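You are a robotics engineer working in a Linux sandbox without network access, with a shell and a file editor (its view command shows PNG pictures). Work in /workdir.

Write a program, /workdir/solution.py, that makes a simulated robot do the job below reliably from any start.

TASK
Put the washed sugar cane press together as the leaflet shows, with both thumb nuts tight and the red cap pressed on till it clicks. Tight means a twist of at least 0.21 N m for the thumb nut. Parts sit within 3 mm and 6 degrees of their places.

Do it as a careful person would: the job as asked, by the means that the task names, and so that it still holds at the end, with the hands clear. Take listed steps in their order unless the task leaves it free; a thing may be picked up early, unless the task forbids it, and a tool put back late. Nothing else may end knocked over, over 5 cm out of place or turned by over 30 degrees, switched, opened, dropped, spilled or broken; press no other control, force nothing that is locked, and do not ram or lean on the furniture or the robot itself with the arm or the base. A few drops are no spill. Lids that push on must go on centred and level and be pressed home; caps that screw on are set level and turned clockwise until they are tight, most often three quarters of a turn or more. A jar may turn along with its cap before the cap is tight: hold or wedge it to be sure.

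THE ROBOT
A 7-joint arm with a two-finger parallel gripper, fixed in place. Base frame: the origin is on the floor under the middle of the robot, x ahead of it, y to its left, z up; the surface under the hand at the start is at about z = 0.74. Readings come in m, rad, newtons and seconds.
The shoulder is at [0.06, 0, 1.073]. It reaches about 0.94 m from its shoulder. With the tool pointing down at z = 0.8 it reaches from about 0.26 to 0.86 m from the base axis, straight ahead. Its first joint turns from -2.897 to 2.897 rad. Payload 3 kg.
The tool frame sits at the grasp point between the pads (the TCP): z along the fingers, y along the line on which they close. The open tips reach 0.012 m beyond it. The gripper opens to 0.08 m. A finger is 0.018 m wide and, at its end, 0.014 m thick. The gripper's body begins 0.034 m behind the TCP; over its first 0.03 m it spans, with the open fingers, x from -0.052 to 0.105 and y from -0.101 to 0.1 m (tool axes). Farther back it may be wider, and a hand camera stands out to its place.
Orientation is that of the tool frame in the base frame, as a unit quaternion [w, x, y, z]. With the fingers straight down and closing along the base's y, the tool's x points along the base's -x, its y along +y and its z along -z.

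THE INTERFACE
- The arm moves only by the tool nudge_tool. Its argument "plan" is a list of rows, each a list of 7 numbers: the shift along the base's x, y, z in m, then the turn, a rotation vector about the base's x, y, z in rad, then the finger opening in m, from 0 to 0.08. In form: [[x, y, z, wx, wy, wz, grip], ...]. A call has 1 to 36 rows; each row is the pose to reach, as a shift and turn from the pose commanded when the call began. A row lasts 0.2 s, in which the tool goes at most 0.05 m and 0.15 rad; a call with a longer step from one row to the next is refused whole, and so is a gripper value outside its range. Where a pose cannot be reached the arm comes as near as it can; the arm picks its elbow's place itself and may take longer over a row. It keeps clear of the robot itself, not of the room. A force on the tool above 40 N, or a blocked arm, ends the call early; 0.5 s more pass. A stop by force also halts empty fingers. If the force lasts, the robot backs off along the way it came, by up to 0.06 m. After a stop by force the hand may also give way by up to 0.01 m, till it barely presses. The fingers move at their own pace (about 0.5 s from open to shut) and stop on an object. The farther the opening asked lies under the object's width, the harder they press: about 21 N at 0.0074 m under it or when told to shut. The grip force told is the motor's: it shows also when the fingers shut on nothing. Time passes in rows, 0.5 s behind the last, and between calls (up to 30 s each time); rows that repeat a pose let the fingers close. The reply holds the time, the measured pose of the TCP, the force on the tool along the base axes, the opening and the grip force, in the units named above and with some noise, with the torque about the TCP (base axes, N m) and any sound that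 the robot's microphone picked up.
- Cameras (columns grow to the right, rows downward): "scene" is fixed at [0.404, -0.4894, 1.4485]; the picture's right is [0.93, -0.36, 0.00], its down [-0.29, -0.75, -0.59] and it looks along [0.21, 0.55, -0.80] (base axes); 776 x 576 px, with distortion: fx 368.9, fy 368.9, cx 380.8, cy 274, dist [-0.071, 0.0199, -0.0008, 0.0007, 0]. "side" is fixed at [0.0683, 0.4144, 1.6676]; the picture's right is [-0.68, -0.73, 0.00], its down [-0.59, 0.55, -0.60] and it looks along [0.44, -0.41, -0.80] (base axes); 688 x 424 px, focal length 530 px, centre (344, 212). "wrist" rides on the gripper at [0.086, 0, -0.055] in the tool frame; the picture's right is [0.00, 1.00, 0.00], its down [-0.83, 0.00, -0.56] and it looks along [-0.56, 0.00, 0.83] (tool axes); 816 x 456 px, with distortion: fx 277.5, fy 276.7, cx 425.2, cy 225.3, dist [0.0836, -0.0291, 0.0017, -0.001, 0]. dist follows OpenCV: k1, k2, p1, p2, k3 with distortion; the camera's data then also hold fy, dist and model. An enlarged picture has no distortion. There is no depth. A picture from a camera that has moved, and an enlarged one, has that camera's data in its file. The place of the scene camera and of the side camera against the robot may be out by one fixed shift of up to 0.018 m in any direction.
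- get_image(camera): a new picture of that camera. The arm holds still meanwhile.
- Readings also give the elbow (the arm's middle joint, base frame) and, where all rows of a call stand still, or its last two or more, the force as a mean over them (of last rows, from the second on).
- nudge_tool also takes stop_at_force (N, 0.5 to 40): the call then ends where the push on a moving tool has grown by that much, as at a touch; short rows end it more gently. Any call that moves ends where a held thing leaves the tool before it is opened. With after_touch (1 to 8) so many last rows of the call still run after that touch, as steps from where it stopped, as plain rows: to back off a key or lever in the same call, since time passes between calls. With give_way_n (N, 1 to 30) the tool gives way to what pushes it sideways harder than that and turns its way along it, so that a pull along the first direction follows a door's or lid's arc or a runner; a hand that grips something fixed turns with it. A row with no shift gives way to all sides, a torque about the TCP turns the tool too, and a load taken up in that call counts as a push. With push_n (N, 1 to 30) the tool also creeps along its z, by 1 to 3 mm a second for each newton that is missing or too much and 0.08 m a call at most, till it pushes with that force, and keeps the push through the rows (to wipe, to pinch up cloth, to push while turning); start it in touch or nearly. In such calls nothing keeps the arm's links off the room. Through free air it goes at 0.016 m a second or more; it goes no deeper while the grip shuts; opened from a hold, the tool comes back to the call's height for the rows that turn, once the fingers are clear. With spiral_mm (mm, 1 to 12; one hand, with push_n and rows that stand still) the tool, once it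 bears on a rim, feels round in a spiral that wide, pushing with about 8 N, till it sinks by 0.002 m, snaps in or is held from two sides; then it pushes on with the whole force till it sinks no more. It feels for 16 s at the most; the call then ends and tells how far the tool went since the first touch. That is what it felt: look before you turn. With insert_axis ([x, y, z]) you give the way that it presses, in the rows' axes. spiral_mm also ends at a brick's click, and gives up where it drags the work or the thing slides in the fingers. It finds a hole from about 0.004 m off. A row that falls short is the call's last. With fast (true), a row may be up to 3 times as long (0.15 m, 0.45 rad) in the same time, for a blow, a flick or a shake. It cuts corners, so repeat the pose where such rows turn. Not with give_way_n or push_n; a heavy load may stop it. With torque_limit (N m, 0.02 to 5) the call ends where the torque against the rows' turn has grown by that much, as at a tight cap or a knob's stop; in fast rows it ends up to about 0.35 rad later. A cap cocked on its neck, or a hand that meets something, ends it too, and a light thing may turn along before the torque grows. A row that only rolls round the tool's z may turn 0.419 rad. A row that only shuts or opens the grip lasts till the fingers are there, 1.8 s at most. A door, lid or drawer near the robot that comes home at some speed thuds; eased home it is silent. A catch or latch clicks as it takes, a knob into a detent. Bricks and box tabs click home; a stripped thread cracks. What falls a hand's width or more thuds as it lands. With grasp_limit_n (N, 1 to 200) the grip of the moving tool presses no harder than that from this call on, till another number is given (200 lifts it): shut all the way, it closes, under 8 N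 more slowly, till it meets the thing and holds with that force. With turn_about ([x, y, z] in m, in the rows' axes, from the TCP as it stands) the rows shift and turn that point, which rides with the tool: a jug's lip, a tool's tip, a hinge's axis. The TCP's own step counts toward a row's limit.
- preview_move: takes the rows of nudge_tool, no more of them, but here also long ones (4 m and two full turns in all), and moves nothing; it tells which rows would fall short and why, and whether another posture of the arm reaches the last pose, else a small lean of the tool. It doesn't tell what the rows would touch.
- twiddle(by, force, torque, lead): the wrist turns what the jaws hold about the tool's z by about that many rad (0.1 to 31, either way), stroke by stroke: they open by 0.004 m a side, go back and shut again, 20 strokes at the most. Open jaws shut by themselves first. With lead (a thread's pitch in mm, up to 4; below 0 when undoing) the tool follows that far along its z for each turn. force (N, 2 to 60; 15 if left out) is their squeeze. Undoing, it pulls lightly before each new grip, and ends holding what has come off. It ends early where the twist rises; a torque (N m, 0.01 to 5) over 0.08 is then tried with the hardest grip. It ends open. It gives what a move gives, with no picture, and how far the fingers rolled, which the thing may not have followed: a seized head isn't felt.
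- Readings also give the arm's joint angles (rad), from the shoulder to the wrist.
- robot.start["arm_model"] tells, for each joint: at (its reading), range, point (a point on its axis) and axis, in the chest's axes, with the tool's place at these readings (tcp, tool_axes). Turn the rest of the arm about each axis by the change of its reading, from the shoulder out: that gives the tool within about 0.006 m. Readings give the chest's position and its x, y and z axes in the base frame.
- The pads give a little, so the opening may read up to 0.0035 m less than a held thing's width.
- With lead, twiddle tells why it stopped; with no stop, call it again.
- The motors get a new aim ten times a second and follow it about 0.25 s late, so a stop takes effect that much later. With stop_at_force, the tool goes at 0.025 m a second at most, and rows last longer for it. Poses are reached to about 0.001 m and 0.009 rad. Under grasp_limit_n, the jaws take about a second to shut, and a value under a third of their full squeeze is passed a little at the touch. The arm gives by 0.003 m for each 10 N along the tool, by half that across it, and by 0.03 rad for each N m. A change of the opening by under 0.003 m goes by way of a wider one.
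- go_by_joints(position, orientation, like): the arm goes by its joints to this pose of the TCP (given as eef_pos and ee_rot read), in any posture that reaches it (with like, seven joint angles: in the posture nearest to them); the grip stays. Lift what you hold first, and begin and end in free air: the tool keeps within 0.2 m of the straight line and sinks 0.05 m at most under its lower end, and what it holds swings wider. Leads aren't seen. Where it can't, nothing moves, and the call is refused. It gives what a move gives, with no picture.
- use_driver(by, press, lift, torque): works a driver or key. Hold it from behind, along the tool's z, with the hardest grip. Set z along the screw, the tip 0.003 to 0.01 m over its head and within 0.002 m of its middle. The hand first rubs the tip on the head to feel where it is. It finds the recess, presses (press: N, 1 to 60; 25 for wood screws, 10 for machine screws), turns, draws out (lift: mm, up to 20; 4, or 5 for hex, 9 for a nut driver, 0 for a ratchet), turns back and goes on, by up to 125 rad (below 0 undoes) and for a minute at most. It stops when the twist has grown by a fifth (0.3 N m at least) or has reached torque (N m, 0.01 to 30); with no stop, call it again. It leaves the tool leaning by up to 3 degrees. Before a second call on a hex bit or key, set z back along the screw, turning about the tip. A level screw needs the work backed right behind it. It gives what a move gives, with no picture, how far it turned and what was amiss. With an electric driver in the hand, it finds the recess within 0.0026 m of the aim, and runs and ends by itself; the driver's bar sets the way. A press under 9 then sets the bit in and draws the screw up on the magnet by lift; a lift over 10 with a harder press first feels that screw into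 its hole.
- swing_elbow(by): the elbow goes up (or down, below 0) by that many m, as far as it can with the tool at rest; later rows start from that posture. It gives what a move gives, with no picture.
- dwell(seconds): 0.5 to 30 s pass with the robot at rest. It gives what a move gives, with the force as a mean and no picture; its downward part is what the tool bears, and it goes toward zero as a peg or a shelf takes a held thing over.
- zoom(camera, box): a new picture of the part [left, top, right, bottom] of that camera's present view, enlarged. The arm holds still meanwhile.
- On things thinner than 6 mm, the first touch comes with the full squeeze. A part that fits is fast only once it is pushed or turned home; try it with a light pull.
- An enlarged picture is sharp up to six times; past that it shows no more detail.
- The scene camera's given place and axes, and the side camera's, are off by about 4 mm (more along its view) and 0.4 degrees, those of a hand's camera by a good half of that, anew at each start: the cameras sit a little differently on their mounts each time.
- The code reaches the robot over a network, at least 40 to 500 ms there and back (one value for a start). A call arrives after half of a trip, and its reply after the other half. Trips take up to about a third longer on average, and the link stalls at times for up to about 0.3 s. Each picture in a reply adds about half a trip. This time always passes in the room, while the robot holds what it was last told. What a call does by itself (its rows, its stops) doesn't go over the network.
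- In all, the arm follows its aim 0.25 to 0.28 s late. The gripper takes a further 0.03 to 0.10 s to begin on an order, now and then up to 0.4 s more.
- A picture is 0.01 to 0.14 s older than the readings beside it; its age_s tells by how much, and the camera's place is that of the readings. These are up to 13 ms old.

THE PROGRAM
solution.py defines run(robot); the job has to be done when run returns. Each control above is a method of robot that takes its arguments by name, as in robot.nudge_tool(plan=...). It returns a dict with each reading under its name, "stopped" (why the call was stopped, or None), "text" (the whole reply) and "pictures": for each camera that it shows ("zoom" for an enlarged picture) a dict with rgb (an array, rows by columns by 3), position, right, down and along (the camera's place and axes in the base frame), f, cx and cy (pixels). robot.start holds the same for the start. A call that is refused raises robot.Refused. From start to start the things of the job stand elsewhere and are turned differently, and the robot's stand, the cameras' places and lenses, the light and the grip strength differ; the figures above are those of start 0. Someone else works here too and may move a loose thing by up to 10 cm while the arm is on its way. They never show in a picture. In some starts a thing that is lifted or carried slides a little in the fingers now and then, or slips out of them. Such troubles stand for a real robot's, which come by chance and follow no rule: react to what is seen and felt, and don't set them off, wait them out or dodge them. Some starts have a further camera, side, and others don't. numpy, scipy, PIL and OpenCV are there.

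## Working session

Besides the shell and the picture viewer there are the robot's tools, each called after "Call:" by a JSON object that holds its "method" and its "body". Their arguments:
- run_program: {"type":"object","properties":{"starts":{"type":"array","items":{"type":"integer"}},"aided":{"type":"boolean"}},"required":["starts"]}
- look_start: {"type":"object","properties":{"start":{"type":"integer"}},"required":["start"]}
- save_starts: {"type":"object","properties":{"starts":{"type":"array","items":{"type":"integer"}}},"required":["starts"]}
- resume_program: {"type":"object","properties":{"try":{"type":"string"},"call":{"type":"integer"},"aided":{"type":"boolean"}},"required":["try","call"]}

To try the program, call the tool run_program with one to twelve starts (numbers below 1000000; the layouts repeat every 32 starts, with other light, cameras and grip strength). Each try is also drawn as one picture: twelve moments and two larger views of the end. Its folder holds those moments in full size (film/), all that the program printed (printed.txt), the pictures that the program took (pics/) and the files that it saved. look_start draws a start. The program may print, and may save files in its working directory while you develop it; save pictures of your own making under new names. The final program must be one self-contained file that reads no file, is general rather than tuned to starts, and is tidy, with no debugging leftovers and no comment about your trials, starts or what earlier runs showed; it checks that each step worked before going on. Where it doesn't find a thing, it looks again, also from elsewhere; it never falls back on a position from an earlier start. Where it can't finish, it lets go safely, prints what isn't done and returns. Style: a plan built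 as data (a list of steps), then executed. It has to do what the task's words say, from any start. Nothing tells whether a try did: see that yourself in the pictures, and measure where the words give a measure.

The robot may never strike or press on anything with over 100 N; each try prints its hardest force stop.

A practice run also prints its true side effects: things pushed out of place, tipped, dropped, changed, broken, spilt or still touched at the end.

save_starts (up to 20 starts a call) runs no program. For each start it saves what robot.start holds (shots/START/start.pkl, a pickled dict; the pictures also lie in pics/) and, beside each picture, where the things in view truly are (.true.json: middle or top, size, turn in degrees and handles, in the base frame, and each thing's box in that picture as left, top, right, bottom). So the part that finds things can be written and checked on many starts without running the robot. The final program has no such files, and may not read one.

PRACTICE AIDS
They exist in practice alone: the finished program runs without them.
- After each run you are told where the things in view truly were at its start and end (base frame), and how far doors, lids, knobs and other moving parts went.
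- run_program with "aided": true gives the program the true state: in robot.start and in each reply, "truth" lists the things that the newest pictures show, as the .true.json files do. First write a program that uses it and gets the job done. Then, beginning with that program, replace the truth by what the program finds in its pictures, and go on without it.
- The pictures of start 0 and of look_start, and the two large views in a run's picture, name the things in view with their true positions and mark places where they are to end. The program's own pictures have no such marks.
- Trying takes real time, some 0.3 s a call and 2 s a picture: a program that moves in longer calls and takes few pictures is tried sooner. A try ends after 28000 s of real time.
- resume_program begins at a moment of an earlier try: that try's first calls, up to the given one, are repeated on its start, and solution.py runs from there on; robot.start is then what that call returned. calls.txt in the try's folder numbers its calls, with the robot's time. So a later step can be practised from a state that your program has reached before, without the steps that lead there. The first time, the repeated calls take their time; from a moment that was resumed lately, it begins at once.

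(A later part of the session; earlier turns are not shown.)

```bash
cd /workdir && sed -n 1,290p src/p6_job.py
```

```text
# ---------------------------------------------------------------- the job

@dataclass
class Step:
    kind: str
    at: tuple                 # where the part's axis stands in the press
    entry: float              # the height of its foot when it first meets the press
    foot: float               # the height of its foot when it is home
    action: str = "set_in"
    phase: float = 0.0        # its turn against the press, in degrees
    every: float = 10.0       # the turn after which it fits again
    corner: float = 0.0       # where its hexagon has a corner


PLAN = [
    Step("strainer", DRAIN, 51, 41),
    Step("bushing", FRONT, 56, 42),
    Step("bushing", LEFT, 56, 42),
    Step("bushing", RIGHT, 56, 42),
    Step("short roller", LEFT, 64, 46),
    Step("short roller", RIGHT, 64, 46),
    Step("long roller", FRONT, 64, 46),
    Step("plate", (0, 0), 171, 121, every=360),
    Step("nut", POSTS[0], 142.5, 133, "screw_on"),
    Step("nut", POSTS[1], 142.5, 133, "screw_on"),
    Step("gear", FRONT, 171, 133, "key_on", phase=0, every=30),
    Step("gear", LEFT, 153, 133, "key_on", phase=21, every=30),
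    Step("gear", RIGHT, 153, 133, "key_on", phase=9, every=30),
    Step("crank", FRONT, 171, 147, "key_on", phase=210, every=360, corner=30),
    Step("cap", FRONT, 171, 162, "press_on"),
]
FURNISHINGS = ("carton", "leaflet", "holder")
NUT_TORQUES = (0.28, 0.28, 0.28, 0.28, 0.25, 0.25, 0.23)    # N m, lower where the fingers slip on the nut
ATTEMPTS = 7


def sits(kind, place, seat):
    """Whether a part at this place counts as being in the seat."""
    askew = abs(wrap(heading(place[:3, 0]) - heading(seat[:3, 0]))) if SHAPES[kind].period > 1 else 0
    return norm((place - seat)[:3, 3]) < 4 and tilt(place) < 5 * DEG and askew < 6 * DEG


class Job:
    def __init__(self, robot):
        self.arm = Arm(robot)
        self.troubles = (Trouble, robot.Refused)
        self.press = None
        self.things = []
        self.surveys = 0
        self.strays = set()       # the kinds of which one got out of hand and may lie anywhere, any way up
        self.ghosts = []          # things that were seen from afar, but not from near by
        self.shunned = []         # tool poses at which taking or leaving a thing has failed
        self.held = None          # the thing in the fingers
        self.hold = np.eye(4)     # the tool's pose in that thing's frame
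        self.width = 0.0          # the gap of the fingers on it

    # ------------------------------------------------------------ moving

    @property
    def room(self):
        return Room([thing for thing in self.things if thing is not self.held], self.shunned)

    @property
    def load(self):
        """The pose of the held thing."""
        return self.arm.tool @ inv(self.hold)

    def move(self, poses, opening=None, retreat=False, **options):
        """Go through poses, minding the held thing and the arm. Gives the reason for a stop."""
        stopped = self.arm.follow(poses, opening, **options)
        if self.held and (self.arm.gap < self.width - 4 or "left the tool" in str(stopped)):
            lost, self.held = self.held, None
            self.things.remove(lost)
            self.strays.add(lost.kind)
            raise Trouble(f"the {lost.kind} slipped out of the fingers")
        if "leant on" in self.arm.reply["text"] and not retreat:
            raise Trouble("the arm touched something")
        return stopped

    def travel(self, tool, opening=None, floor=CRUISE):
        arm = self.arm
        for _ in range(3):
            if self.held:
                path = self.room.route(arm.aim, tool, arm.gap, (self.held.shape, inv(self.hold)))
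            else:
                arm.unwind()
                path = self.room.route(arm.aim, tool, max(arm.gap, opening or 0), floor=floor)
            stopped = self.move(path, opening)
            if not stopped:
                return
            if stopped != SHORT:
                break
            if arm.winding > 1.2:
                arm.unwind()
        raise Trouble(f"the arm was held up on its way ({stopped})")

    def feel_down(self, depth, force, step=1.5):
        """Lower the tool until it meets something; tells if it did."""
        rows = [above(self.arm.aim, -down) for down in np.linspace(0, depth, int(abs(depth) / step) + 2)[1:]]
        return bool(self.move(rows, stop_at_force=force))

    def rise(self):
        return self.move([within_reach(above(self.arm.aim, max(30, 210 - self.arm.aim[2, 3])))], retreat=True)

    def go_to_look(self, tools, floor=CRUISE):
        """Take the empty hand to the first of these poses that it reaches, or as near as it can get."""
        tool = self.room.raised(next(filter(reachable, tools), within_reach(tools[-1])), 80, floor=floor)
        try:
            self.travel(within_reach(tool), 80, floor)
        except Trouble:
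            self.rise()

    # ------------------------------------------------------------ looking

    def find_press(self):
        """Find the press, and with it the camera's true place on the hand."""
        arm = self.arm
        views = [View(picture) for picture in arm.reply["pictures"].values()]
        for bearing in (0, 35, 70, -35, -70, None):
            mark, place = max(map(spot_press, views), key=lambda fit: fit[0])
            log('press', mark, ps(place))  #D
            if mark > 0.5 and self.measure_press(place):
                return
            if bearing is not None:
                target = SHOULDER * (1, 1, 0) + 560 * turn(z=bearing * DEG)[:3, 0]
                self.move([within_reach(above(arm.aim, max(350 - arm.aim[2, 3], 0)))])
                self.move(between(arm.aim, viewpoint(target, bearing * DEG, 22 * DEG, 450)), 80)
                views = [arm.picture(), arm.picture("scene")]
        raise Trouble("the press is nowhere to be seen")

    def measure_press(self, place):
        self.press = Thing("press", place, fixed=True)
        self.things = [self.press]
        bed, views = carry(place, ring(70, 55, -25)[:, :3]), []
        for roll, slant, distance in ((-80, 22, 320), (-80, 26, 185), (10, 26, 185), (55, 14, 330),
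                                      (100, 26, 185), (190, 26, 185)):
            tool = viewpoint(bed.mean(axis=0), azimuth(place) + roll * DEG, slant * DEG, distance)
            self.travel(within_reach(tool), 80, floor=CRUISE if views else 280)
            views.append(self.arm.zoom(bed, 15))
        self.press.place, fix, support = calibrate(place, views)
        if support > 0.45:
            self.arm.fix = fix
        return support > 0.45

    @property
    def known(self):
        return [thing for thing in self.things if thing.fixed or thing.measured]

    def missing(self):
        """How many things of each kind are neither in their seats nor measured."""
        return Counter([*FURNISHINGS, *(step.kind for step in PLAN)]) - Counter(thing.kind for thing in self.known)

    def survey(self):
        """Look the whole table over afresh, each time from other places."""
        frame, views = self.press.place, []
        askew, aside = ((0, 0), (25, 50), (-25, -50))[self.surveys % 3]
        self.surveys += 1
        for x, y in (*((-130, y) for y in (-390, -130, 130, 390)), *((80, y) for y in (390, 130, -130, -390))):
            target = carry(frame, np.array([[x, y + aside, 0.0]]))[0]
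            self.go_to_look([viewpoint(target, heading(frame[:3, 0]) + askew * DEG, slant * DEG, 400)
                             for slant in (10, 18, 26, 34, 42, 50, 10)], floor=280)
            views.append(self.arm.picture())
        self.things = self.known + Chart(frame, BENCH, views).search(self.missing(), self.known + self.ghosts)
        trace_survey(self, views)  #D

    def look_round(self, points, distance, border):
        """Enlarged pictures of these points from three sides."""
        middle, views = (points.min(axis=0) + points.max(axis=0)) / 2, []
        for side in (-60, 30, 120) if self.surveys % 2 else (90, 0, -70):
            self.go_to_look([viewpoint(middle, azimuth(pose(middle)) + share * side * DEG, slant * DEG, distance)
                             for share, slant in ((1, 24), (0.7, 32), (0.5, 40), (0.3, 50), (0.3, 35))])
            views.append(self.arm.zoom(points, border))
        return views

    def search_press(self):
        """Look for stray parts that have fallen on the press or against it."""
        strays = [kind for kind in self.missing() if kind in self.strays]
        if strays:
            views = self.look_round(np.vstack([thing.cloud for thing in self.things if thing.fixed]), 300, 30)
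        for stray in strays:
            bounds = np.add(TRAY, max(30, 0.6 * SHAPES[stray].size) * np.array([-1, 1, -1, 1]))
            chart = Chart(self.press.place, bounds, views)
            while stray in self.missing():
                mark, thing = max((chart.hunt(kind, self.known + self.ghosts) for kind in self.lookalikes(stray)),
                                  key=lambda fit: fit[0])
                if mark < 0.45:
                    break
                thing.measured = True
                self.things.append(thing)

    def neighbours(self, thing):
        return [other for other in self.things if other is not thing and apart(other.place, thing.place) < 200]

    def lookalikes(self, kind):
        """A kind, and those that may be mistaken for it."""
        family = next(family for family in FAMILIES if kind in family)
        return [other for other in family if other == kind or other in self.missing()]

    def examine(self, thing):
        """Measure a loose thing from three sides, whichever way up it lies, and make sure of its kind."""
        size = thing.shape.size
        x, y, _ = carry(inv(self.press.place), thing.middle[None])[0]
        reach = 22 + size / 4
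        chart = Chart(self.press.place, (x - reach, x + reach, y - reach, y + reach),
                      self.look_round(thing.cloud, 160 + size, reach))
        others = [other for other in self.neighbours(thing) if other.fixed or norm(other.middle - thing.middle) > 30]
        mark, found = max((chart.hunt(kind, others) for kind in self.lookalikes(thing.kind)), key=lambda fit: fit[0])
        self.things.remove(thing)
        if mark < 0.42:
            self.ghosts.append(thing)
            raise Trouble(f"the {thing.kind} is not where it was seen")
        expected, thing.kind, thing.place, thing.measured = thing.kind, found.kind, found.place, True
        self.things.append(thing)
        if found.kind != expected:
            raise Trouble(f"what looked like a {expected} is a {found.kind}")

    def inspect(self, thing):
        """Measure a loose thing from where the hand is, and from all round if that leaves a doubt."""
        start = thing.place
        view = self.arm.zoom(thing.cloud, 14)
        pivot = upright(*thing.middle[:2], heading(start[:3, 1]))
        if tilt(start) > 60 * DEG or thing.shape.period > 1:
            yaws = np.concatenate([span(12.5, 2.5), span(12.5, 2.5) + 180])
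        else:
            yaws = span(30 if thing.shape.period else 0, 2.5)
        places = grid_of(start, pivot, span(11, 1.2), span(11, 1.2), turns=[turn(z=yaw * DEG) for yaw in yaws])
        fits = {kind: best_fit(SHAPES[kind], places, [view], 1.2, (3, 3, 0, 0, 0, 0.1 * (len(yaws) > 1)),
                               inv(start) @ pivot, screens_of(self.neighbours(thing)))
                for kind in self.lookalikes(thing.kind)}
        place, support = fits[thing.kind]
        trace_fit('inspect', view, thing.shape, start, place, support)  #D
        log('   rivals', *['%s %.2f' % (k, f[1]) for k, f in fits.items()])  #D
        if support > max(0.62, *(rival - 0.05 for _, rival in fits.values())):
            thing.place, thing.measured = place, True
        else:
            self.examine(thing)

    def measure_hold(self):
        """Find out how the held thing has moved in the fingers; tells if it could."""
        arm, shape = self.arm, self.held.shape
        view = arm.zoom(carry(self.load, shape.core), 10)
        tool = view.reported @ inv(MOUNT)
        start, screens, spin = tool @ inv(self.hold), [(tool, fingers(arm.gap))], 0.03 * bool(shape.period)
        places = grid_of(start, tool, span(6, 1), (0,), span(8, 1), [turn(y=lean * DEG) for lean in span(12, 2)])
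        place, support = best_fit(shape, places, [view], 1.0, (3, 0.3, 2, 0.005, 0.06, spin), self.hold, screens)
        trace_fit('hold', view, shape, start, place, support, tool)  #D
        if support < 0.45:
            return False
        sideways, _, along = tool[:3, :3].T @ (place - start)[:3, 3]
        if np.ptp(shape.core, axis=0).max() < 70 and abs(sideways) < 3.5 \
                and norm(turn_between(start, place)[:2]) < 3 * DEG:
            # One picture tells a small thing's distance less well than the grasp does.
            slid = pose((along + 0.67 * sideways) * tool[:3, 2]) @ start
            place = refine(shape, slid, [view], (0, 0, 2, 0, 0, spin), (1, 0.7, 0.5), tool, screens)[0]
            log('   kept', tool[:3, :3].T @ (place - start)[:3, 3])  #D
        self.hold = inv(place) @ tool
        return True

    def measure_shaft(self, step):
        """The heading of a corner of the hexagon on a roller's shaft."""
        shape = SHAPES["long shaft" if step.at == FRONT else "short shaft"]
        start = self.press.place @ upright(*step.at, z=46)
        top, fits = carry(start, shape.cloud), []
        screens = screens_of(thing for thing in self.things if thing.fixed and thing.kind == "gear")
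        places = grid_of(start, start, span(1.5, 0.5), span(1.5, 0.5), span(1, 1),
                         [turn(z=yaw * DEG) for yaw in span(30, 3)])
        for facing in (0, 70, -70):
            self.go_to_look([viewpoint(top.mean(axis=0), azimuth(start) + facing * DEG, 26 * DEG, 110)])
            view = self.arm.zoom(top, 5)
            fits.append(best_fit(shape, places, [view], 0.5, (1, 1, 1, 0, 0, 0.1), screens=screens))
            trace_fit('shaft', view, shape, start, *fits[-1])  #D
            if fits[-1][1] > 0.6:
                break
        return heading(max(fits, key=lambda fit: fit[1])[0][:3, 0])

    def check(self, thing, seat):
        """Look if a part that was let go sits in its seat."""
        shape = thing.shape
        view = self.arm.zoom(carry(seat, shape.core), 10)
        yaws = span({"gear": 30, "crank": 12}.get(thing.kind, 0), 3)
        places = grid_of(seat, seat, span(1, 1), span(1, 1), np.arange(-3, 26), [turn(z=yaw * DEG) for yaw in yaws])
        place, support = best_fit(shape, places, [view], 1.0, (0.3, 0.3, 3, 0.02, 0.02, 0.1 * bool(shape.period)),
                                  screens=screens_of(self.neighbours(thing)))
        trace_fit('check', view, shape, seat, place, support, self.press.place)  #D
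        if support < 0.5 or not sits(thing.kind, place, seat):
            raise Trouble(f"the {thing.kind} does not sit in its place")
        thing.place = place
```

```bash
cd /workdir && sed -n 290,560p src/p6_job.py; cat src/dev.py
```

```text
    # ------------------------------------------------------------ taking and leaving

    def reach_down(self, thing, grip):
        """Lower the fingers beside a thing."""
        arm, tool = self.arm, thing.place @ grip.tool
        thing.measured = False
        path = between(arm.aim, above(tool, thing.cloud[:, 2].max() - lowest(fingers(grip.opening), tool) + 4))
        if self.move(path + path[-1:], grip.opening) not in (None, SHORT):
            raise Trouble(f"the hand met something over the {thing.kind}")
        arm.settle(tool, 0.8)
        if self.feel_down(arm.tool[2, 3] - tool[2, 3], 6, step=4) and arm.tool[2, 3] > tool[2, 3] + 2.5:
            raise Trouble(f"the fingers met something on their way down to the {thing.kind}")

    def pick(self, thing, grip):
        arm = self.arm
        self.reach_down(thing, grip)
        arm.grip(0)
        if abs(arm.gap + 0.5 - grip.width) > 3:
            if arm.gap > 3:
                self.strays.add(thing.kind)
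            arm.grip(grip.opening)
            raise Trouble(f"the fingers did not close on the {thing.kind}")
        self.held, self.width, self.hold = thing, arm.gap, inv(thing.place) @ arm.tool
        closing = self.hold[:3, 1]
        self.hold[:3, 3] -= closing * (closing @ (self.hold - grip.tool)[:3, 3])

    def push(self, thing, grip, place):
        arm, way = self.arm, (place - thing.place)[:3, 3]
        self.reach_down(thing, grip)
        start = arm.tool
        self.move([pose(share * way) @ arm.aim for share in np.linspace(0, 1, int(norm(way) / 5) + 2)[1:]],
                  stop_at_force=15)
        thing.place = pose((arm.tool - start)[:3, 3] * (1, 1, 0) - 6 * unit(way)) @ thing.place
        self.move([pose(-5 * unit(way)) @ arm.aim])
        self.rise()

    def poise(self, place):
        """Bring the held thing to a place, exactly."""
        self.travel(above(place, 10) @ self.hold)
        if not self.measure_hold():
            raise Trouble(f"the {self.held.kind} does not sit in the fingers as it should")
        self.move([above(place, 3) @ self.hold, place @ self.hold, place @ self.hold])
        self.arm.settle(place @ self.hold, 0.5, inv(self.hold))

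    def let_go(self, play=8):
        arm = self.arm
        self.held.place, self.held = self.load, None
        self.move([arm.aim] * 2, self.width + 1.5 + play, retreat=True)
        self.move([above(arm.aim, 5), above(arm.aim, 15), above(arm.aim, 35)], retreat=True)

    def park(self, place):
        """Leave the held thing on the table."""
        thing = self.held
        self.travel(above(place, 45) @ self.hold)
        if not (sure := self.measure_hold()):
            self.strays.add(thing.kind)
        self.move([above(place, 42) @ self.hold] * 2)
        if not self.feel_down(36, 5, step=5):
            self.feel_down(14 if sure else 50, 3, step=1)
        elif sure and self.load[2, 3] > place[2, 3] + 14:
            raise Trouble(f"something lies where the {thing.kind} was to be left")
        self.let_go(12)
        thing.place = come_to_rest(thing.shape, thing.place)

    @property
    def spots(self):
        """Places on the table that may serve to leave a part at."""
        x, y = np.meshgrid(np.arange(-210, 170, 20.0), np.arange(-500, 501, 20.0))
        spots = carry(self.press.place, np.column_stack([x.ravel(), y.ravel(), 0 * x.ravel()]))
        for tool in self.shunned:
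            spots = spots[norm(spots[:, :2] - tool[:2, 3], axis=1) > 70]
        return spots[abs(norm((spots - SHOULDER)[:, :2], axis=1) - 550) < 150]

    def choose(self, kind, seats):
        """The loose part to use next: one that lies on the press, else the easiest to take."""
        loose = [thing for thing in self.things if thing.kind == kind and not thing.fixed]
        if not loose:
            self.strays.add(kind)
            raise Trouble(f"no {kind} was found")
        return min(loose, key=lambda thing: (thing.cloud[:, 2].min() < 25, not direct(self.room, thing, seats, 1),
                                             apart(thing.place, self.press.place)))

    def fetch(self, wanted, seats):
        """Get a part into the fingers by a grip that serves its seat."""
        for _ in range(16):
            if wanted.kind in self.strays and not wanted.measured:
                self.examine(wanted)
            move = next_move(self.room, wanted, seats, self.spots)
            thing, grip, place = move.thing, move.grip, move.place
            log(' grip', thing.kind, ts(thing.place @ grip.tool), grip.tool[:3, 3], grip.opening, grip.cost, place is not None and ps(place))  #D
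            tool = thing.place @ grip.tool
            way = inv(self.arm.aim) @ hover(tool)
            if norm(way[:3, 3]) > 6 or norm(turn_between(np.eye(4), way)) > 6 * DEG:
                self.travel(hover(tool), grip.opening)
            if not thing.measured:
                self.inspect(thing)
                continue
            with self.risking(tool):
                if grip.width:
                    self.pick(thing, grip)
                else:
                    self.push(thing, grip, place)
            if place is None:
                return
            if grip.width:
                with self.risking(place @ grip.tool):
                    self.park(place)
        raise Trouble(f"the {wanted.kind} could not be brought into a good grip")

    @contextmanager
    def risking(self, tool):
        """A tool pose stays shunned if the work at it ends in trouble."""
        self.shunned.append(tool)
        yield
        self.shunned.pop()

    # ------------------------------------------------------------ seating parts

    def swivel(self, angle, lift=0.0):
        """Turn the held thing about its own axis."""
        place = above(self.arm.aim, lift) @ inv(self.hold)
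        shares = [*np.linspace(0, 1, int(abs(angle) / 0.06) + 2), 1]
        self.move([place @ turn(z=angle * share) @ self.hold for share in shares])

    def sink(self, goal, beyond, swivels=(), feel_round=True):
        """Lower the held thing's foot to a height, feeling for the way in where it catches."""
        for angle in (0, *swivels):
            if angle:
                self.swivel(angle * DEG, lift=1.5)
            self.feel_down(max(self.load[2, 3] - goal + beyond, 0), 8)
            for _ in range(2 * feel_round):
                if self.load[2, 3] > goal + 2.5:
                    self.move([self.arm.aim] * 3, push_n=10, spiral_mm=3.5)
            log(' height', self.load[2, 3], goal)  #D
            if self.load[2, 3] < goal + 3.5:
                return
        raise Trouble(f"the {self.held.kind} did not go in")

    def set_in(self, step, seat):
        self.sink(step.foot, 3, swivels=(0.7, -1.4))
        self.let_go()

    def screw_on(self, step, seat):
        arm = self.arm
        self.feel_down(max(self.load[2, 3] - step.foot, 1), 5, step=1)
        log(' height', self.load[2, 3], step.foot)  #D
        roll = arm.reply["joint angles"][6]
        self.held.place, self.held = seat, None
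        for spell, torque in enumerate(NUT_TORQUES):
            arm.call("twiddle", by=31, force=15, torque=torque, lead=1.25)
            arm.aim, arm.opening = arm.tool, arm.gap
            if tight := "torque asked for" in arm.reply["text"]:
                break
            if spell > 1 and arm.tool[2, 3] > step.foot + 17:
                self.feel_down(arm.tool[2, 3] - step.foot - 15, 5)
        back = roll - arm.reply["joint angles"][6]
        self.move([above(arm.aim, 15), above(arm.aim, 35)])
        self.move([arm.aim @ turn(z=back * share) for share in np.linspace(0, 1, 9)[1:]])
        if not tight:
            raise Trouble("the nut did not come tight")

    def key_on(self, step, seat):
        """Slip a part on its hexagon, turn it with the roller to where it belongs, and lower it home."""
        keyed = 148 if step.kind == "gear" else 152
        self.sink(keyed - 0.7, -0.7, swivels=(8, -16, 24, -32))
        if self.load[2, 3] > step.foot + 2 or step.kind == "crank":
            for play in (3.5, -3.5, 0):
                self.swivel(wrap(heading(seat[:3, 0]) + play * DEG - heading(self.load[:3, 0])), lift=0.1)
            self.sink(step.foot, 3, swivels=(10, -20, 25), feel_round=step.kind == "crank")
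        self.let_go(6)

    def press_on(self, step, seat):
        arm = self.arm
        arm.sounds = ""
        self.sink(step.foot + 1.5, 2)
        for force in (22, 34):
            if not arm.heard_click:
                self.feel_down(3 + 0.4 * force, force, step=1)
        log(' height', self.load[2, 3], step.foot)  #D
        if not arm.heard_click:
            raise Trouble("the cap did not click")
        self.move([arm.tool])
        self.let_go()

    def carry_out(self, step):
        seats = [self.press.place @ upright(*step.at, (step.phase + yaw) * DEG, step.foot)
                 for yaw in np.arange(0, 360, step.every)]
        thing = self.choose(step.kind, seats)
        if thing.measured and any(sits(step.kind, thing.place, seat) for seat in seats) \
                and {"screw_on": False, "press_on": self.arm.heard_click}.get(step.action, True):
            thing.fixed = True
            return
        shaft = self.measure_shaft(step) if step.action == "key_on" else None
        self.fetch(thing, seats)
        if apart(self.load, seats[0]) < 2.5 and tilt(self.load) < 5 * DEG and self.load[2, 3] < step.entry + 1.5:
            seat = min(seats, key=lambda seat: norm(turn_between(self.load, seat)))
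        else:
            seat = self.room.best_place(seats, self.hold, self.width + 8)
            askew = 0.0 if shaft is None else wrap(shaft + step.corner * DEG - heading(seat[:3, 0]), 60 * DEG)
            log(' askew', np.degrees(askew))  #D
            self.poise(above(seat, step.entry - step.foot + 3) @ turn(z=askew))
        try:
            getattr(self, step.action)(step, seat)
            self.check(thing, seat)
        except Trouble:
            if not self.held:
                self.strays.add(step.kind)
            raise
        thing.fixed = True

    # ------------------------------------------------------------ mending what went wrong

    def put_down(self):
        """Come up, and leave what the fingers hold on the table."""
        if self.rise() not in (None, SHORT) and self.held:
            self.strays.add(self.held.kind)
            self.let_go()
        if thing := self.held:
            thing.place = self.load
            grip, steady = Grip(self.hold, self.width, min(self.width + 14, 80)), thing.shape.steady
            for rest in leavings(thing, self.hold, grip.opening, (0, steady, -steady, AS_IT_LIES, *ON_SIDE)):
                if (place := self.room.parking(thing, grip, rest, self.spots, lambda *moved: True)) is not None:
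                    with self.risking(place @ self.hold):
                        return self.park(place)
            raise Trouble(f"there is no place to leave the {thing.kind}")

    def do(self, step):
        self.ghosts, self.shunned = [], []
        for thing in self.things:
            thing.measured = False
        for attempt in range(ATTEMPTS):
            try:
                if attempt:
                    self.put_down()
                    self.search_press()
                    self.survey()
                return self.carry_out(step)
            except self.troubles as trouble:
                print(f"{step.kind}: {trouble}")
                log('TROUBLE', trouble)  #D
                trace_scene(self)  #D
        raise Trouble(f"the {step.kind} could not be fitted")

    def withdraw(self):
        """Leave the hand empty and clear of everything."""
        with suppress(*self.troubles):
            self.put_down()
        with suppress(*self.troubles):
            if self.held:
                self.feel_down(self.load[2, 3] + 20, 4, step=4)
                self.let_go()
        with suppress(*self.troubles):
            self.rise()


def run(robot):
    job, steps = Job(robot), list(PLAN)
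    resume(job)  #D
    try:
        job.find_press()
        job.survey()
        while steps:
            skip(job, steps[0])  #D
            job.do(steps[0])
            del steps[0]
        print("The press is put together.")
    except job.troubles as trouble:
        print(f"Giving up: {trouble}. Not done: {', '.join(step.kind for step in steps)}.")
    finally:
        job.withdraw()
import os, pickle, time, traceback, base64
_LOG=None; _T0=time.time(); _STATE={'calls':0,'pics':0,'fits':0,'from':0}; RESUME=None; STOP_AT=99; MAXT=8
def log(*a):
    global _LOG
    if _LOG is None: _LOG=open('log.txt','w')
    print(*[np.round(x,2).tolist() if isinstance(x,(np.ndarray,float,np.floating)) else x for x in a],file=_LOG,flush=True)
def ps(m):
    return '(%.1f %.1f %.1f yaw %.1f tilt %.1f)'%(*m[:3,3],np.degrees(heading(m[:3,0])),np.degrees(tilt(m)))
def ts(m):
    l,r=posture(m); return '(%.1f %.1f %.1f roll %.1f lean %.1f,%.1f)'%(*m[:3,3],np.degrees(r),*np.degrees(l[:2]))
def trace_call(arm,control,args):
    _STATE['calls']+=1; r=arm.reply
    known=('t:','eef_pos','ee_rot','ft_','grip_width','grasp_force','joint','elbow','chest','mean force','truth','stops so far')
    extra=[l for l in r['text'].splitlines() if not l.startswith(known)]
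    a=' '.join(str(len(v)) if k=='plan' else '%s=%s'%(k[:5],np.round(v,3)) for k,v in args.items())
    log('   #%d t%.0f %s'%(_STATE['calls'],r['t'],control[:2]),a,ts(arm.tool),'w%.1f'%arm.gap+(' G%.0f'%r['grasp_force'] if r['grasp_force']>3 else ''),'F%.0f,%.0f,%.1f'%tuple(r['ft_force']),'T%.2f,%.2f,%.2f'%tuple(r['ft_torque']),'q%.1f,%.1f,%.1f'%tuple(np.array(r['joint angles'])[[0,2,6]]),(' | '.join(extra) or r['stopped'] or '').split('; the commanded')[0].replace('the force on the tool changed by as much as was asked','force'))
def trace_picture(arm,picture):
    _STATE['calls']+=1; _STATE['pics']+=1
    d=(View(picture).reported@inv(MOUNT)-arm.tool)[:3,3]
    if 0.3<norm(d)<50: log('   skew',d)
def trace_fit(name,view,shape,start,place,support,frame=None):
    _STATE['fits']+=1; n=_STATE['fits']
    frame=np.eye(4) if frame is None else frame; R=frame[:3,:3].T
    log('  fit%d %s %.2f'%(n,name,support),'d',R@(place-start)[:3,3],'rot',np.degrees(R@turn_between(start,place)).round(1),ps(place) if name=='inspect' else '')
    im=cv2.cvtColor(view.rgb,cv2.COLOR_RGB2BGR)
    for p in view.project(carry(place,sighted(shape,place,view)[:,:3])):
        cv2.circle(im,(int(p[0]*16),int(p[1]*16)),16,(0,0,255),-1,cv2.LINE_AA,4)
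    cv2.imwrite('fit%03d.jpg'%n,im)
    keep('fit%03d'%n,dict(name=name,rgb=cv2.imencode('.jpg',view.rgb,[1,97])[1],view={k:v for k,v in vars(view).items() if k in('reported','pose','focal','centre','lens','size')},kind=[k for k in SHAPES if SHAPES[k] is shape][0],start=start,place=place,frame=frame,gap=_STATE['job'].arm.gap,things=[(t.kind,t.place,t.fixed) for t in _STATE['job'].things]))
def keep(name,obj):
    pickle.dump(obj,open(name+'.pkl','wb'))
OFFERS=[]
def trace_offer(offer,free):
    OFFERS.append((offer,free))
def resume(job):
    _STATE['job']=job
    if RESUME is None: return False
    s=pickle.loads(base64.b64decode(RESUME)); job.things=[Thing(*t) for t in s['things']]; job.press=job.things[0]
    a=job.arm; a.fix,a.skew,a.opening=s['fix'],s['skew'],s['opening']; a.aim=a.tool; _STATE['from']=s['index']; _STATE['calls']=s['calls']
    return True
def skip(job,step):
    i=[k for k,s in enumerate(PLAN) if s is step][0]
    if i>=STOP_AT: raise SystemExit('stop')
    a=job.arm; keep('state%02d'%i,dict(things=[(t.kind,t.place,t.fixed) for t in job.things],fix=a.fix,skew=a.skew,opening=a.opening,index=i,calls=_STATE['calls']))
    log('STEP',i,step.kind,step.at,'after call',_STATE['calls'],'real %.0f'%(time.time()-_T0))
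    return False
def trace_survey(job,views):
    keep('survey%d'%job.surveys,dict(press=job.press.place,things=[(t.kind,t.place,t.fixed) for t in job.things],views=[dict(rgb=cv2.imencode('.png',v.rgb)[1],view={k:x for k,x in vars(v).items() if k in('reported','pose','focal','centre','lens','size')},gap=80) for v in views]))
    log('  found','; '.join('%s %d,%d%s'%(t.kind[:7],*t.place[:2,3],' L' if tilt(t.place)>0.2 else '') for t in job.things if not t.fixed))
def trace_scene(job):
    _STATE['trouble']=n=_STATE.get('trouble',0)+1
    for c in ('wrist','scene'): cv2.imwrite('trouble%d_%s.jpg'%(n,c),job.arm.picture(c).rgb[...,::-1])
    if n>MAXT: raise SystemExit('too many troubles')
HUNTS=[]
def trace_hunt(chart,fits,known):
    HUNTS.append(fits)
    if 'job' not in _STATE: return
    _STATE['hunts']=n=_STATE.get('hunts',0)+1; fits=sorted(fits[1:],key=lambda f:-f[0])
    log('  hunt%d'%n,*['%s %.2f %s'%(t.kind,m,ps(t.place)) for m,t in fits[:2]])
    keep('hunt%d'%n,dict(frame=chart.frame,cells=(chart.cells[0,0],chart.cells[-1,-1]),known=[(t.kind,t.place,t.fixed) for t in known],fits=[(m,t.kind,t.place) for m,t in fits],views=[dict(rgb=cv2.imencode('.png',v.rgb)[1],view={k:x for k,x in vars(v).items() if k in('reported','pose','focal','centre','lens','size')},gap=80) for v in chart.views]))
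    if fits: cv2.imwrite('hunt%d.jpg'%n,overlay(chart.views,fits[0][1]))
def overlay(views,t,size=260):
    out=[]
    for v in views:
        c=carry(t.place,t.shape.middle[None])[0]; k=size/(2.9*t.shape.size*v.scale(c)); p0=v.project(c)
        im=cv2.warpAffine(cv2.cvtColor(v.rgb,cv2.COLOR_RGB2BGR),np.array([[k,0,size/2-k*p0[0]],[0,k,size/2-k*p0[1]]]),(size,size),flags=cv2.INTER_CUBIC)
        for p in (v.project(carry(t.place,sighted(t.shape,t.place,v)[:,:3]))-p0)*k+size/2: cv2.circle(im,(int(p[0]*16),int(p[1]*16)),14,(0,0,255),-1,cv2.LINE_AA,4)
        out.append(im)
    return np.hstack(out)
```

```bash
cd /workdir && python3 summ.py 018 | cut -c1-260; ls runs | tail -15; cat summ.py
```

```text
64 L0 last 14 G33 ..T..T minchk 0.78 moves 4 |  | The press is put together.
65 L1 last 14 G42 ..T..T minchk 0.78 moves 2 | [7]plate slipped out of fingers; [8]STOP40 | The press is put together.
66 L2 last 14 G38 ..T..T minchk 0.83 moves 4 |  | The press is put together.
68 L4 last 14 G39 ..T..T minchk 0.78 moves 1 | [10]gear slipped out of fingers; [10]fingers did not close on gear; [10]gear did not go in; [10]gear slipped out of fingers | The press is put together.
70 L6 last 14 G40 ..T..T minchk 0.74 moves 2 | [7]plate slipped out of fingers; [12]gear slipped out of fingers; [12]gear did not go in | The press is put together.
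72 L8 last 9 G30 ..T.......................................... minchk 0.77 moves 3 | [0]fingers did not close on strainer; [9]nut slipped out of fingers; [9]STOP40; [9]STOP40; [9]nut did not come tight; [9]nut did not come tight; [9]nut did not come tight; [9]
74 L10 last 14 G32 ..T..T minchk 0.75 moves 2 |  | The press is put together.
75 L11 last 14 G40 ..T..T minchk 0.77 moves 5 | [7]hand finds no way to grip plate; [10]gear did not go in; [13]crank does not sit in its place | The press is put together.
76 L12 last 14 G24 ..T...T minchk 0.75 moves 6 |  | The press is put together.
77 L13 last 14 G34 ....T..T minchk 0.74 moves 3 | [14]hand finds no way to grip cap; [14]hand finds no way to grip cap; [14]hand finds no way to grip cap; [14]hand finds no way to grip cap; [14]hand finds no way to grip cap; [14]hand finds no way to grip cap; 
78 L14 last 14 G34 ..T..T minchk 0.80 moves 3 | [6]STOP40; [6]arm was held up on its way (stopped in row 12: force on tool passed its limit at 40 N (readings are from after stop); commanded pose is now measured one); [6]STOP40; [12]fingers did not close on gea
79 L15 last 14 G37 ..T..T minchk 0.80 moves 2 | [10]fingers did not close on gear; [13]crank does not sit in its place | The press is put together.
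017_start40
017_start43
017_start45
018_start64
018_start65
018_start66
018_start68
018_start70
018_start72
018_start74
018_start75
018_start76
018_start77
018_start78
018_start79
import sys,glob,re
for d in sorted(glob.glob(f'runs/{sys.argv[1]}_start*'),key=lambda d:int(d.split('start')[1])):
    L=open(d+'/log.txt').read().splitlines(); step=''; o=[]
    for l in L:
        if l.startswith('STEP'): step=l.split()[1]
        if l.startswith('TROUBLE'): o.append('[%s]%s'%(step,l[8:].replace('the ','')))
        if l.startswith('DROP '): o.append('DROP'+l.split('[')[1][:-1].replace(' ',''))
        m=re.search(r'passed its limit at (\d+)',l)
        if m: o.append('[%s]STOP%s'%(step,m.group(1)))
        if 'leant on' in l: o.append('[%s]LEANT'%step)
    G=[int(x) for l in L for x in re.findall(r' G(\d+) ',l)]
    tw=''.join('T' if 'asked for' in l else '.' for l in L if ' tw ' in l)
    ck=[float(l.split()[2]) for l in L if re.match(r' +fit\d+ check',l)]
    print(d.split('start')[1],'L%d'%(int(d.split('start')[1])%32),'last',step,'G%s'%(sorted(G)[len(G)//2] if G else '-'),tw,'minchk %.2f'%min(ck or [0]),'moves',sum(l.startswith(' grip') and not l.endswith('False') for l in L)//2,'|','; '.join(o),'|',open(d+'/printed.txt').read().strip().splitlines()[-1][:60])
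```

```bash
cd /workdir && awk '/^STEP 6/,/^STEP 7/' runs/018_start78/log.txt | cut -c1-230 | head -70; echo; awk '/^STEP 8/,/^STEP 9/' runs/018_start65/log.txt | cut -c1-230 | head -40
```

```text
STEP 6 long roller (-16.1, 0.0) after call 139 real 418
 grip long roller (345.6 361.9 102.0 roll 43.3 lean 0.0,-0.0) [0.0, 0.0, 102.0] 29 1.02 False
   #140 t303 nu 13 (346.5 361.4 163.3 roll 43.4 lean 0.1,-0.0) w29.0 F-0,2,0.0 T-0.02,0.01,-0.01 q0.6,0.3,-0.7 
   skew [0.23, -0.28, -0.07]
  fit21 inspect 0.84 d [-0.09, 0.69, 0.0] rot [0.0, 0.0, 0.0] (345.5 362.6 0.0 yaw 45.0 tilt 0.0)
   rivals long roller 0.84
 grip long roller (345.5 362.6 102.0 roll 43.3 lean 0.0,-0.0) [0.0, 0.0, 102.0] 29 1.02 False
   #142 t305 nu 2 (347.0 361.8 140.2 roll 43.4 lean 0.1,-0.0) w29.0 F-0,1,0.0 T-0.03,-0.01,0.01 q0.6,0.3,-0.7 
   #143 t307 nu 2 (346.4 363.2 140.3 roll 43.2 lean 0.1,-0.0) w29.0 F-1,-0,0.0 T-0.01,-0.02,-0.01 q0.6,0.3,-0.7 
   #144 t308 nu 2 (345.0 362.4 140.3 roll 43.1 lean 0.1,-0.0) w29.0 F-0,-0,0.7 T0.01,0.01,0.00 q0.6,0.3,-0.7 
   #145 t311 nu 10 stop_=6 (344.8 362.2 101.2 roll 43.1 lean 0.1,-0.0) w29.0 F0,0,0.4 T0.00,0.05,0.00 q0.6,0.3,-0.6 
   #146 t312 nu 3 (344.6 362.3 101.4 roll 43.1 lean 0.2,-0.1) w12.5 G34 F-1,0,1.0 T0.01,0.04,0.01 q0.6,0.3,-0.7 
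 askew 0.0
   #147 t316 nu 12 (506.0 481.0 199.8 roll 87.2 lean 0.2,-0.6) w12.4 G34 F2,0,-3.3 T-0.01,-0.03,0.00 q0.5,0.4,-1.4 stopped in row 12: the force on the tool passed its limit at 40 N (the readings are from after the stop)
TROUBLE the arm was held up on its way (stopped in row 12: the force on the tool passed its limit at 40 N (the readings are from after the stop); the commanded pose is now the measured one)
   skew [-0.25, -0.16, 0.17]
   #150 t318 nu 1 (504.0 479.9 228.8 roll 87.2 lean 0.3,-0.1) w12.4 G34 F-0,0,-3.9 T0.00,-0.03,-0.04 q0.5,0.4,-1.4 
   #151 t321 nu 11 (353.0 410.4 147.0 roll 45.8 lean 0.6,0.1) w12.3 G34 F0,-0,-4.8 T-0.01,-0.03,0.00 q0.6,0.4,-0.7 
  fit22 hold 0.78 d [-6.44, -0.15, -2.81] rot [-0.0, -3.9, -0.0] 
   #153 t323 nu 2 (353.4 410.5 141.5 roll 45.8 lean -2.2,2.6) w12.3 G34 F-0,1,-4.2 T-0.05,-0.02,-0.03 q0.6,0.4,-0.6 
   #154 t325 nu 8 stop_=5 (354.7 410.5 105.0 roll 45.9 lean -2.2,2.6) w12.3 G35 F-0,0,-4.2 T0.01,-0.01,-0.03 q0.6,0.3,-0.6 
   #155 t328 nu 15 stop_=3 (353.5 410.6 99.1 roll 45.8 lean -2.2,2.7) w12.3 G34 F-0,0,-2.8 T-0.06,0.01,0.01 q0.6,0.3,-0.6 stopped in row 10: force
   #156 t329 nu 2 (353.6 410.6 99.2 roll 45.8 lean -2.2,2.7) w26.0 F0,-0,-0.2 T0.01,0.01,-0.03 q0.6,0.3,-0.6 
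   #157 t331 nu 3 (353.8 410.9 132.8 roll 45.8 lean -2.2,2.7) w26.0 F-1,1,0.3 T0.02,-0.02,0.02 q0.6,0.4,-0.6 
   #158 t336 nu 22 (662.5 153.2 319.5 roll 55.8 lean -13.2,9.0) w80.2 F0,-1,0.2 T0.02,0.04,0.00 q0.2,0.1,-0.8 
   skew [-0.12, 0.28, -0.46]
   #160 t340 nu 14 (482.0 339.5 316.4 roll 30.8 lean -8.4,13.8) w80.2 F0,0,-0.4 T0.02,0.01,0.00 q0.5,0.3,-0.4 
   #162 t344 nu 14 (300.7 521.8 317.0 roll 4.4 lean -1.3,16.0) w80.2 F0,1,0.2 T0.00,0.00,0.01 q0.7,0.5,0.0 
   #164 t348 nu 14 (112.6 703.8 316.8 roll -15.7 lean 4.3,15.3) w80.2 F-0,0,0.0 T0.01,-0.01,-0.02 q1.2,0.5,0.4 
   skew [-0.14, -0.23, -0.38]
   #166 t351 nu 9 (219.0 734.5 287.6 roll -7.9 lean -0.8,-7.9) w80.2 F0,0,-0.2 T0.00,-0.02,-0.02 q1.0,0.5,0.3 
   skew [-0.44, -0.07, -0.38]
   #168 t355 nu 13 (430.7 628.1 314.3 roll 10.2 lean -1.1,7.7) w80.2 F-0,-0,0.6 T-0.03,0.01,0.01 q0.8,0.4,-0.1 
   skew [-0.49, -0.18, -0.26]
   #170 t359 nu 14 (615.1 444.5 313.2 roll 31.1 lean -3.8,6.8) w80.2 F0,0,0.0 T0.01,0.01,0.01 q0.5,0.3,-0.4 
   skew [-0.53, -0.1, -0.25]
   #172 t364 nu 14 (784.8 221.6 305.3 roll 53.1 lean 0.1,0.4) w80.2 F-1,0,-0.2 T0.03,0.00,0.04 q0.1,0.3,-0.9 
   skew [-0.45, -0.0, -0.15]
  found carton 1067,404; leaflet 610,682 L; holder 325,720; plate 240,665; crank 168,603; gear 662,208; gear 572,277; gear 851,319; cap 664,346; nut 698,435; nut 633,118; long ro 353,410
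 grip long roller (353.1 410.1 102.0 roll 40.6 lean 0.0,-0.0) [0.0, 0.0, 102.0] 29 1.02 False
   #174 t388 nu 21 (353.1 409.6 161.2 roll 40.4 lean -0.0,-0.1) w29.2 F0,-0,0.1 T-0.01,0.00,0.06 q0.4,0.6,-0.6 
   skew [-0.27, -0.15, -0.1]
  fit23 inspect 0.87 d [-0.15, 0.32, 0.0] rot [0.0, 0.0, 0.0] (353.0 410.4 0.0 yaw 45.0 tilt 0.0)
   rivals long roller 0.87
 grip long roller (353.0 410.4 102.0 roll 40.6 lean 0.0,-0.0) [0.0, 0.0, 102.0] 29 1.02 False
   #176 t390 nu 2 (353.4 410.5 141.4 roll 40.3 lean -0.0,-0.1) w29.2 F0,0,0.3 T-0.02,-0.02,0.04 q0.4,0.5,-0.6 
   #177 t393 nu 10 stop_=6 (353.1 411.0 101.6 roll 40.3 lean -0.0,-0.1) w29.2 F0,-1,0.4 T0.02,-0.04,-0.01 q0.4,0.5,-0.5 
   #178 t395 nu 3 (353.1 410.8 101.6 roll 40.3 lean -0.0,-0.1) w12.2 G34 F-0,-0,0.4 T-0.01,0.00,0.00 q0.4,0.5,-0.5 
 askew 0.0
   #179 t398 nu 11 (504.5 476.2 179.1 roll 87.5 lean 0.1,-0.1) w12.2 G34 F0,0,-3.6 T0.01,0.00,0.00 q0.3,0.5,-1.3 
   skew [-0.29, -0.35, -0.4]
  fit24 hold 0.85 d [-0.23, -0.35, -0.6] rot [0.1, -0.4, -0.0] 
   #181 t400 nu 3 (504.3 476.9 168.4 roll 87.3 lean -0.5,0.1) w12.2 G34 F-0,-1,-4.8 T0.03,0.03,0.00 q0.3,0.5,-1.3 
   #182 t401 nu 2 (504.7 477.6 167.9 roll 87.3 lean -0.4,0.2) w12.2 G34 F0,-1,-3.8 T0.02,0.02,-0.02 q0.4,0.5,-1.3 
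   #183 t406 nu 16 stop_=8 (505.6 477.8 147.8 roll 87.4 lean -0.4,0.2) w12.2 G34 F0,-0,-2.4 T-0.05,0.00,0.02 q0.4,0.5,-1.3 stopped in row 16: force
 height 46.8 46
   #184 t407 nu 2 (505.6 477.8 147.9 roll 87.4 lean -0.4,0.2) w21.3 F1,-0,-0.3 T0.03,0.02,-0.01 q0.4,0.5,-1.3 
   #185 t408 nu 3 (505.7 477.7 182.5 roll 87.4 lean -0.4,0.2) w21.3 F0,-1,0.0 T-0.04,-0.04,-0.02 q0.3,0.5,-1.3 
   skew [-0.31, -0.11, -0.04]
  fit25 check 0.85 d [0.38, 0.5, 0.32] rot [0.9, 0.0, 0.0] 
STEP 7 plate (0, 0) after call 186 real 539

STEP 8 nut (0.0, 88.0) after call 197 real 617
 grip nut (421.2 138.8 14.0 roll 54.2 lean 0.0,-0.0) [0.0, 0.0, 14.0] 46 1.36 False
   #198 t426 nu 22 (421.0 139.3 143.8 roll 54.2 lean 0.2,0.1) w45.7 F0,0,0.3 T-0.03,0.05,0.00 q0.5,-0.1,-0.9 
   skew [0.09, 0.14, 0.34]
  fit27 inspect 0.84 d [1.35, 1.51, 0.0] rot [0.0, 0.0, -0.0] (422.6 140.3 0.0 yaw 45.2 tilt 0.0)
   rivals nut 0.84
 grip nut (422.6 140.3 14.0 roll 54.0 lean 0.0,-0.0) [0.0, 0.0, 14.0] 46 1.33 False
   #200 t428 nu 5 (423.7 141.3 25.8 roll 54.1 lean 0.2,0.1) w45.7 F1,0,0.5 T0.02,-0.01,-0.01 q0.4,-0.0,-1.0 
   #201 t429 nu 2 (422.7 139.8 25.9 roll 54.2 lean 0.2,0.1) w45.7 F0,0,-0.5 T0.00,0.00,0.01 q0.4,-0.0,-1.0 
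   #202 t430 nu 3 stop_=6 (422.1 139.5 14.2 roll 54.2 lean 0.1,0.1) w45.7 F0,-0,-1.0 T0.02,-0.06,-0.01 q0.4,-0.0,-1.0 
   #203 t432 nu 3 (422.2 139.5 14.1 roll 54.2 lean 0.2,0.1) w26.8 G42 F-0,0,-0.3 T0.00,0.02,0.01 q0.4,-0.0,-1.0 
 askew 0.0
   #204 t437 nu 20 (418.1 444.6 167.9 roll 124.0 lean -0.3,0.4) w26.8 G42 F1,-1,-0.6 T0.01,0.00,0.01 q0.7,0.2,-2.1 
   skew [0.04, 0.12, 0.27]
  fit28 hold 0.94 d [0.8, -0.14, -0.25] rot [0.0, 1.5, -0.0] 
   kept [-0.0, 0.0, 0.13]
   #206 t438 nu 3 (417.2 444.1 157.3 roll 124.6 lean -0.2,0.3) w26.8 G42 F0,-0,-0.3 T0.01,0.03,-0.03 q0.7,0.2,-2.1 
   #207 t440 nu 2 (418.3 444.4 157.3 roll 124.6 lean -0.2,0.3) w26.8 G42 F0,-0,-0.3 T-0.05,0.01,0.01 q0.7,0.2,-2.1 
   #208 t440 nu 2 (418.3 444.5 157.4 roll 124.6 lean -0.2,0.3) w26.8 G42 F-0,0,-0.2 T0.01,0.01,-0.01 q0.7,0.2,-2.1 
   #209 t442 nu 2 (417.2 444.0 158.0 roll 124.6 lean -0.2,0.3) w26.8 G42 F-0,0,0.3 T-0.03,0.02,0.00 q0.7,0.2,-2.1 
   #210 t442 nu 2 (417.7 445.7 157.8 roll 124.5 lean -0.2,0.3) w26.8 G42 F-1,-1,-0.8 T-0.01,-0.02,0.05 q0.7,0.2,-2.1 
   #211 t444 nu 11 stop_=5 (418.3 444.2 156.2 roll 124.5 lean -0.5,0.7) w26.7 G42 F0,0,-0.3 T-0.01,0.00,-0.01 q0.7,0.2,-2.1 stopped in row 3: the force on the tool passed its limit at 40 N (the readings are from after the stop)
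 height 141.97 133
   #212 t512 tw by=31 force=15 torqu=0.28 lead=1.25 (417.3 444.7 153.3 roll 223.7 lean -0.3,1.2) w41.9 F0,-1,-0.2 T0.01,0.00,-0.01 q1.7,-0.8,2.1 fingers rolled: 20.246 | strokes: 7
   #213 t576 tw by=31 force=15 torqu=0.28 lead=1.25 (417.4 444.5 150.9 roll 223.4 lean 0.7,1.4) w41.8 F0,0,-0.7 T0.02,-0.02,-0.03 q1.6,-0.8,2.1 fingers rolled: 15.708 | strokes: 6
   #214 t625 tw by=31 force=15 torqu=0.28 lead=1.25 (417.6 444.4 151.4 roll -67.4 lean 0.5,1.6) w42.3 F-0,-1,-0.4 T0.00,0.00,0.01 q1.2,-0.3,1.1 fingers rolled: 8.116 | strokes: 5 | stopped: the twist at the wrist rose to the torqu
   #215 t626 nu 2 (417.9 442.8 186.4 roll -67.3 lean 0.5,1.6) w42.3 F0,0,-0.5 T0.01,0.01,0.00 q1.2,-0.3,1.1 
   #216 t631 nu 22 (418.1 445.0 186.9 roll 97.7 lean 0.7,1.6) w42.3 F0,0,-0.1 T-0.02,0.01,0.05 q0.8,0.0,-1.7 
   #217 t632 nu 2 (417.6 444.2 186.6 roll 112.5 lean 0.4,1.7) w42.3 F-1,-0,0.3 T0.02,0.00,0.03 q0.8,0.1,-2.0 
   skew [-0.2, -0.05, 0.56]
  fit29 check 0.92 d [-0.26, 0.88, -0.67] rot [-0.3, -0.6, -0.0] 
STEP 9 nut (0.0, -88.0) after call 218 real 764
```

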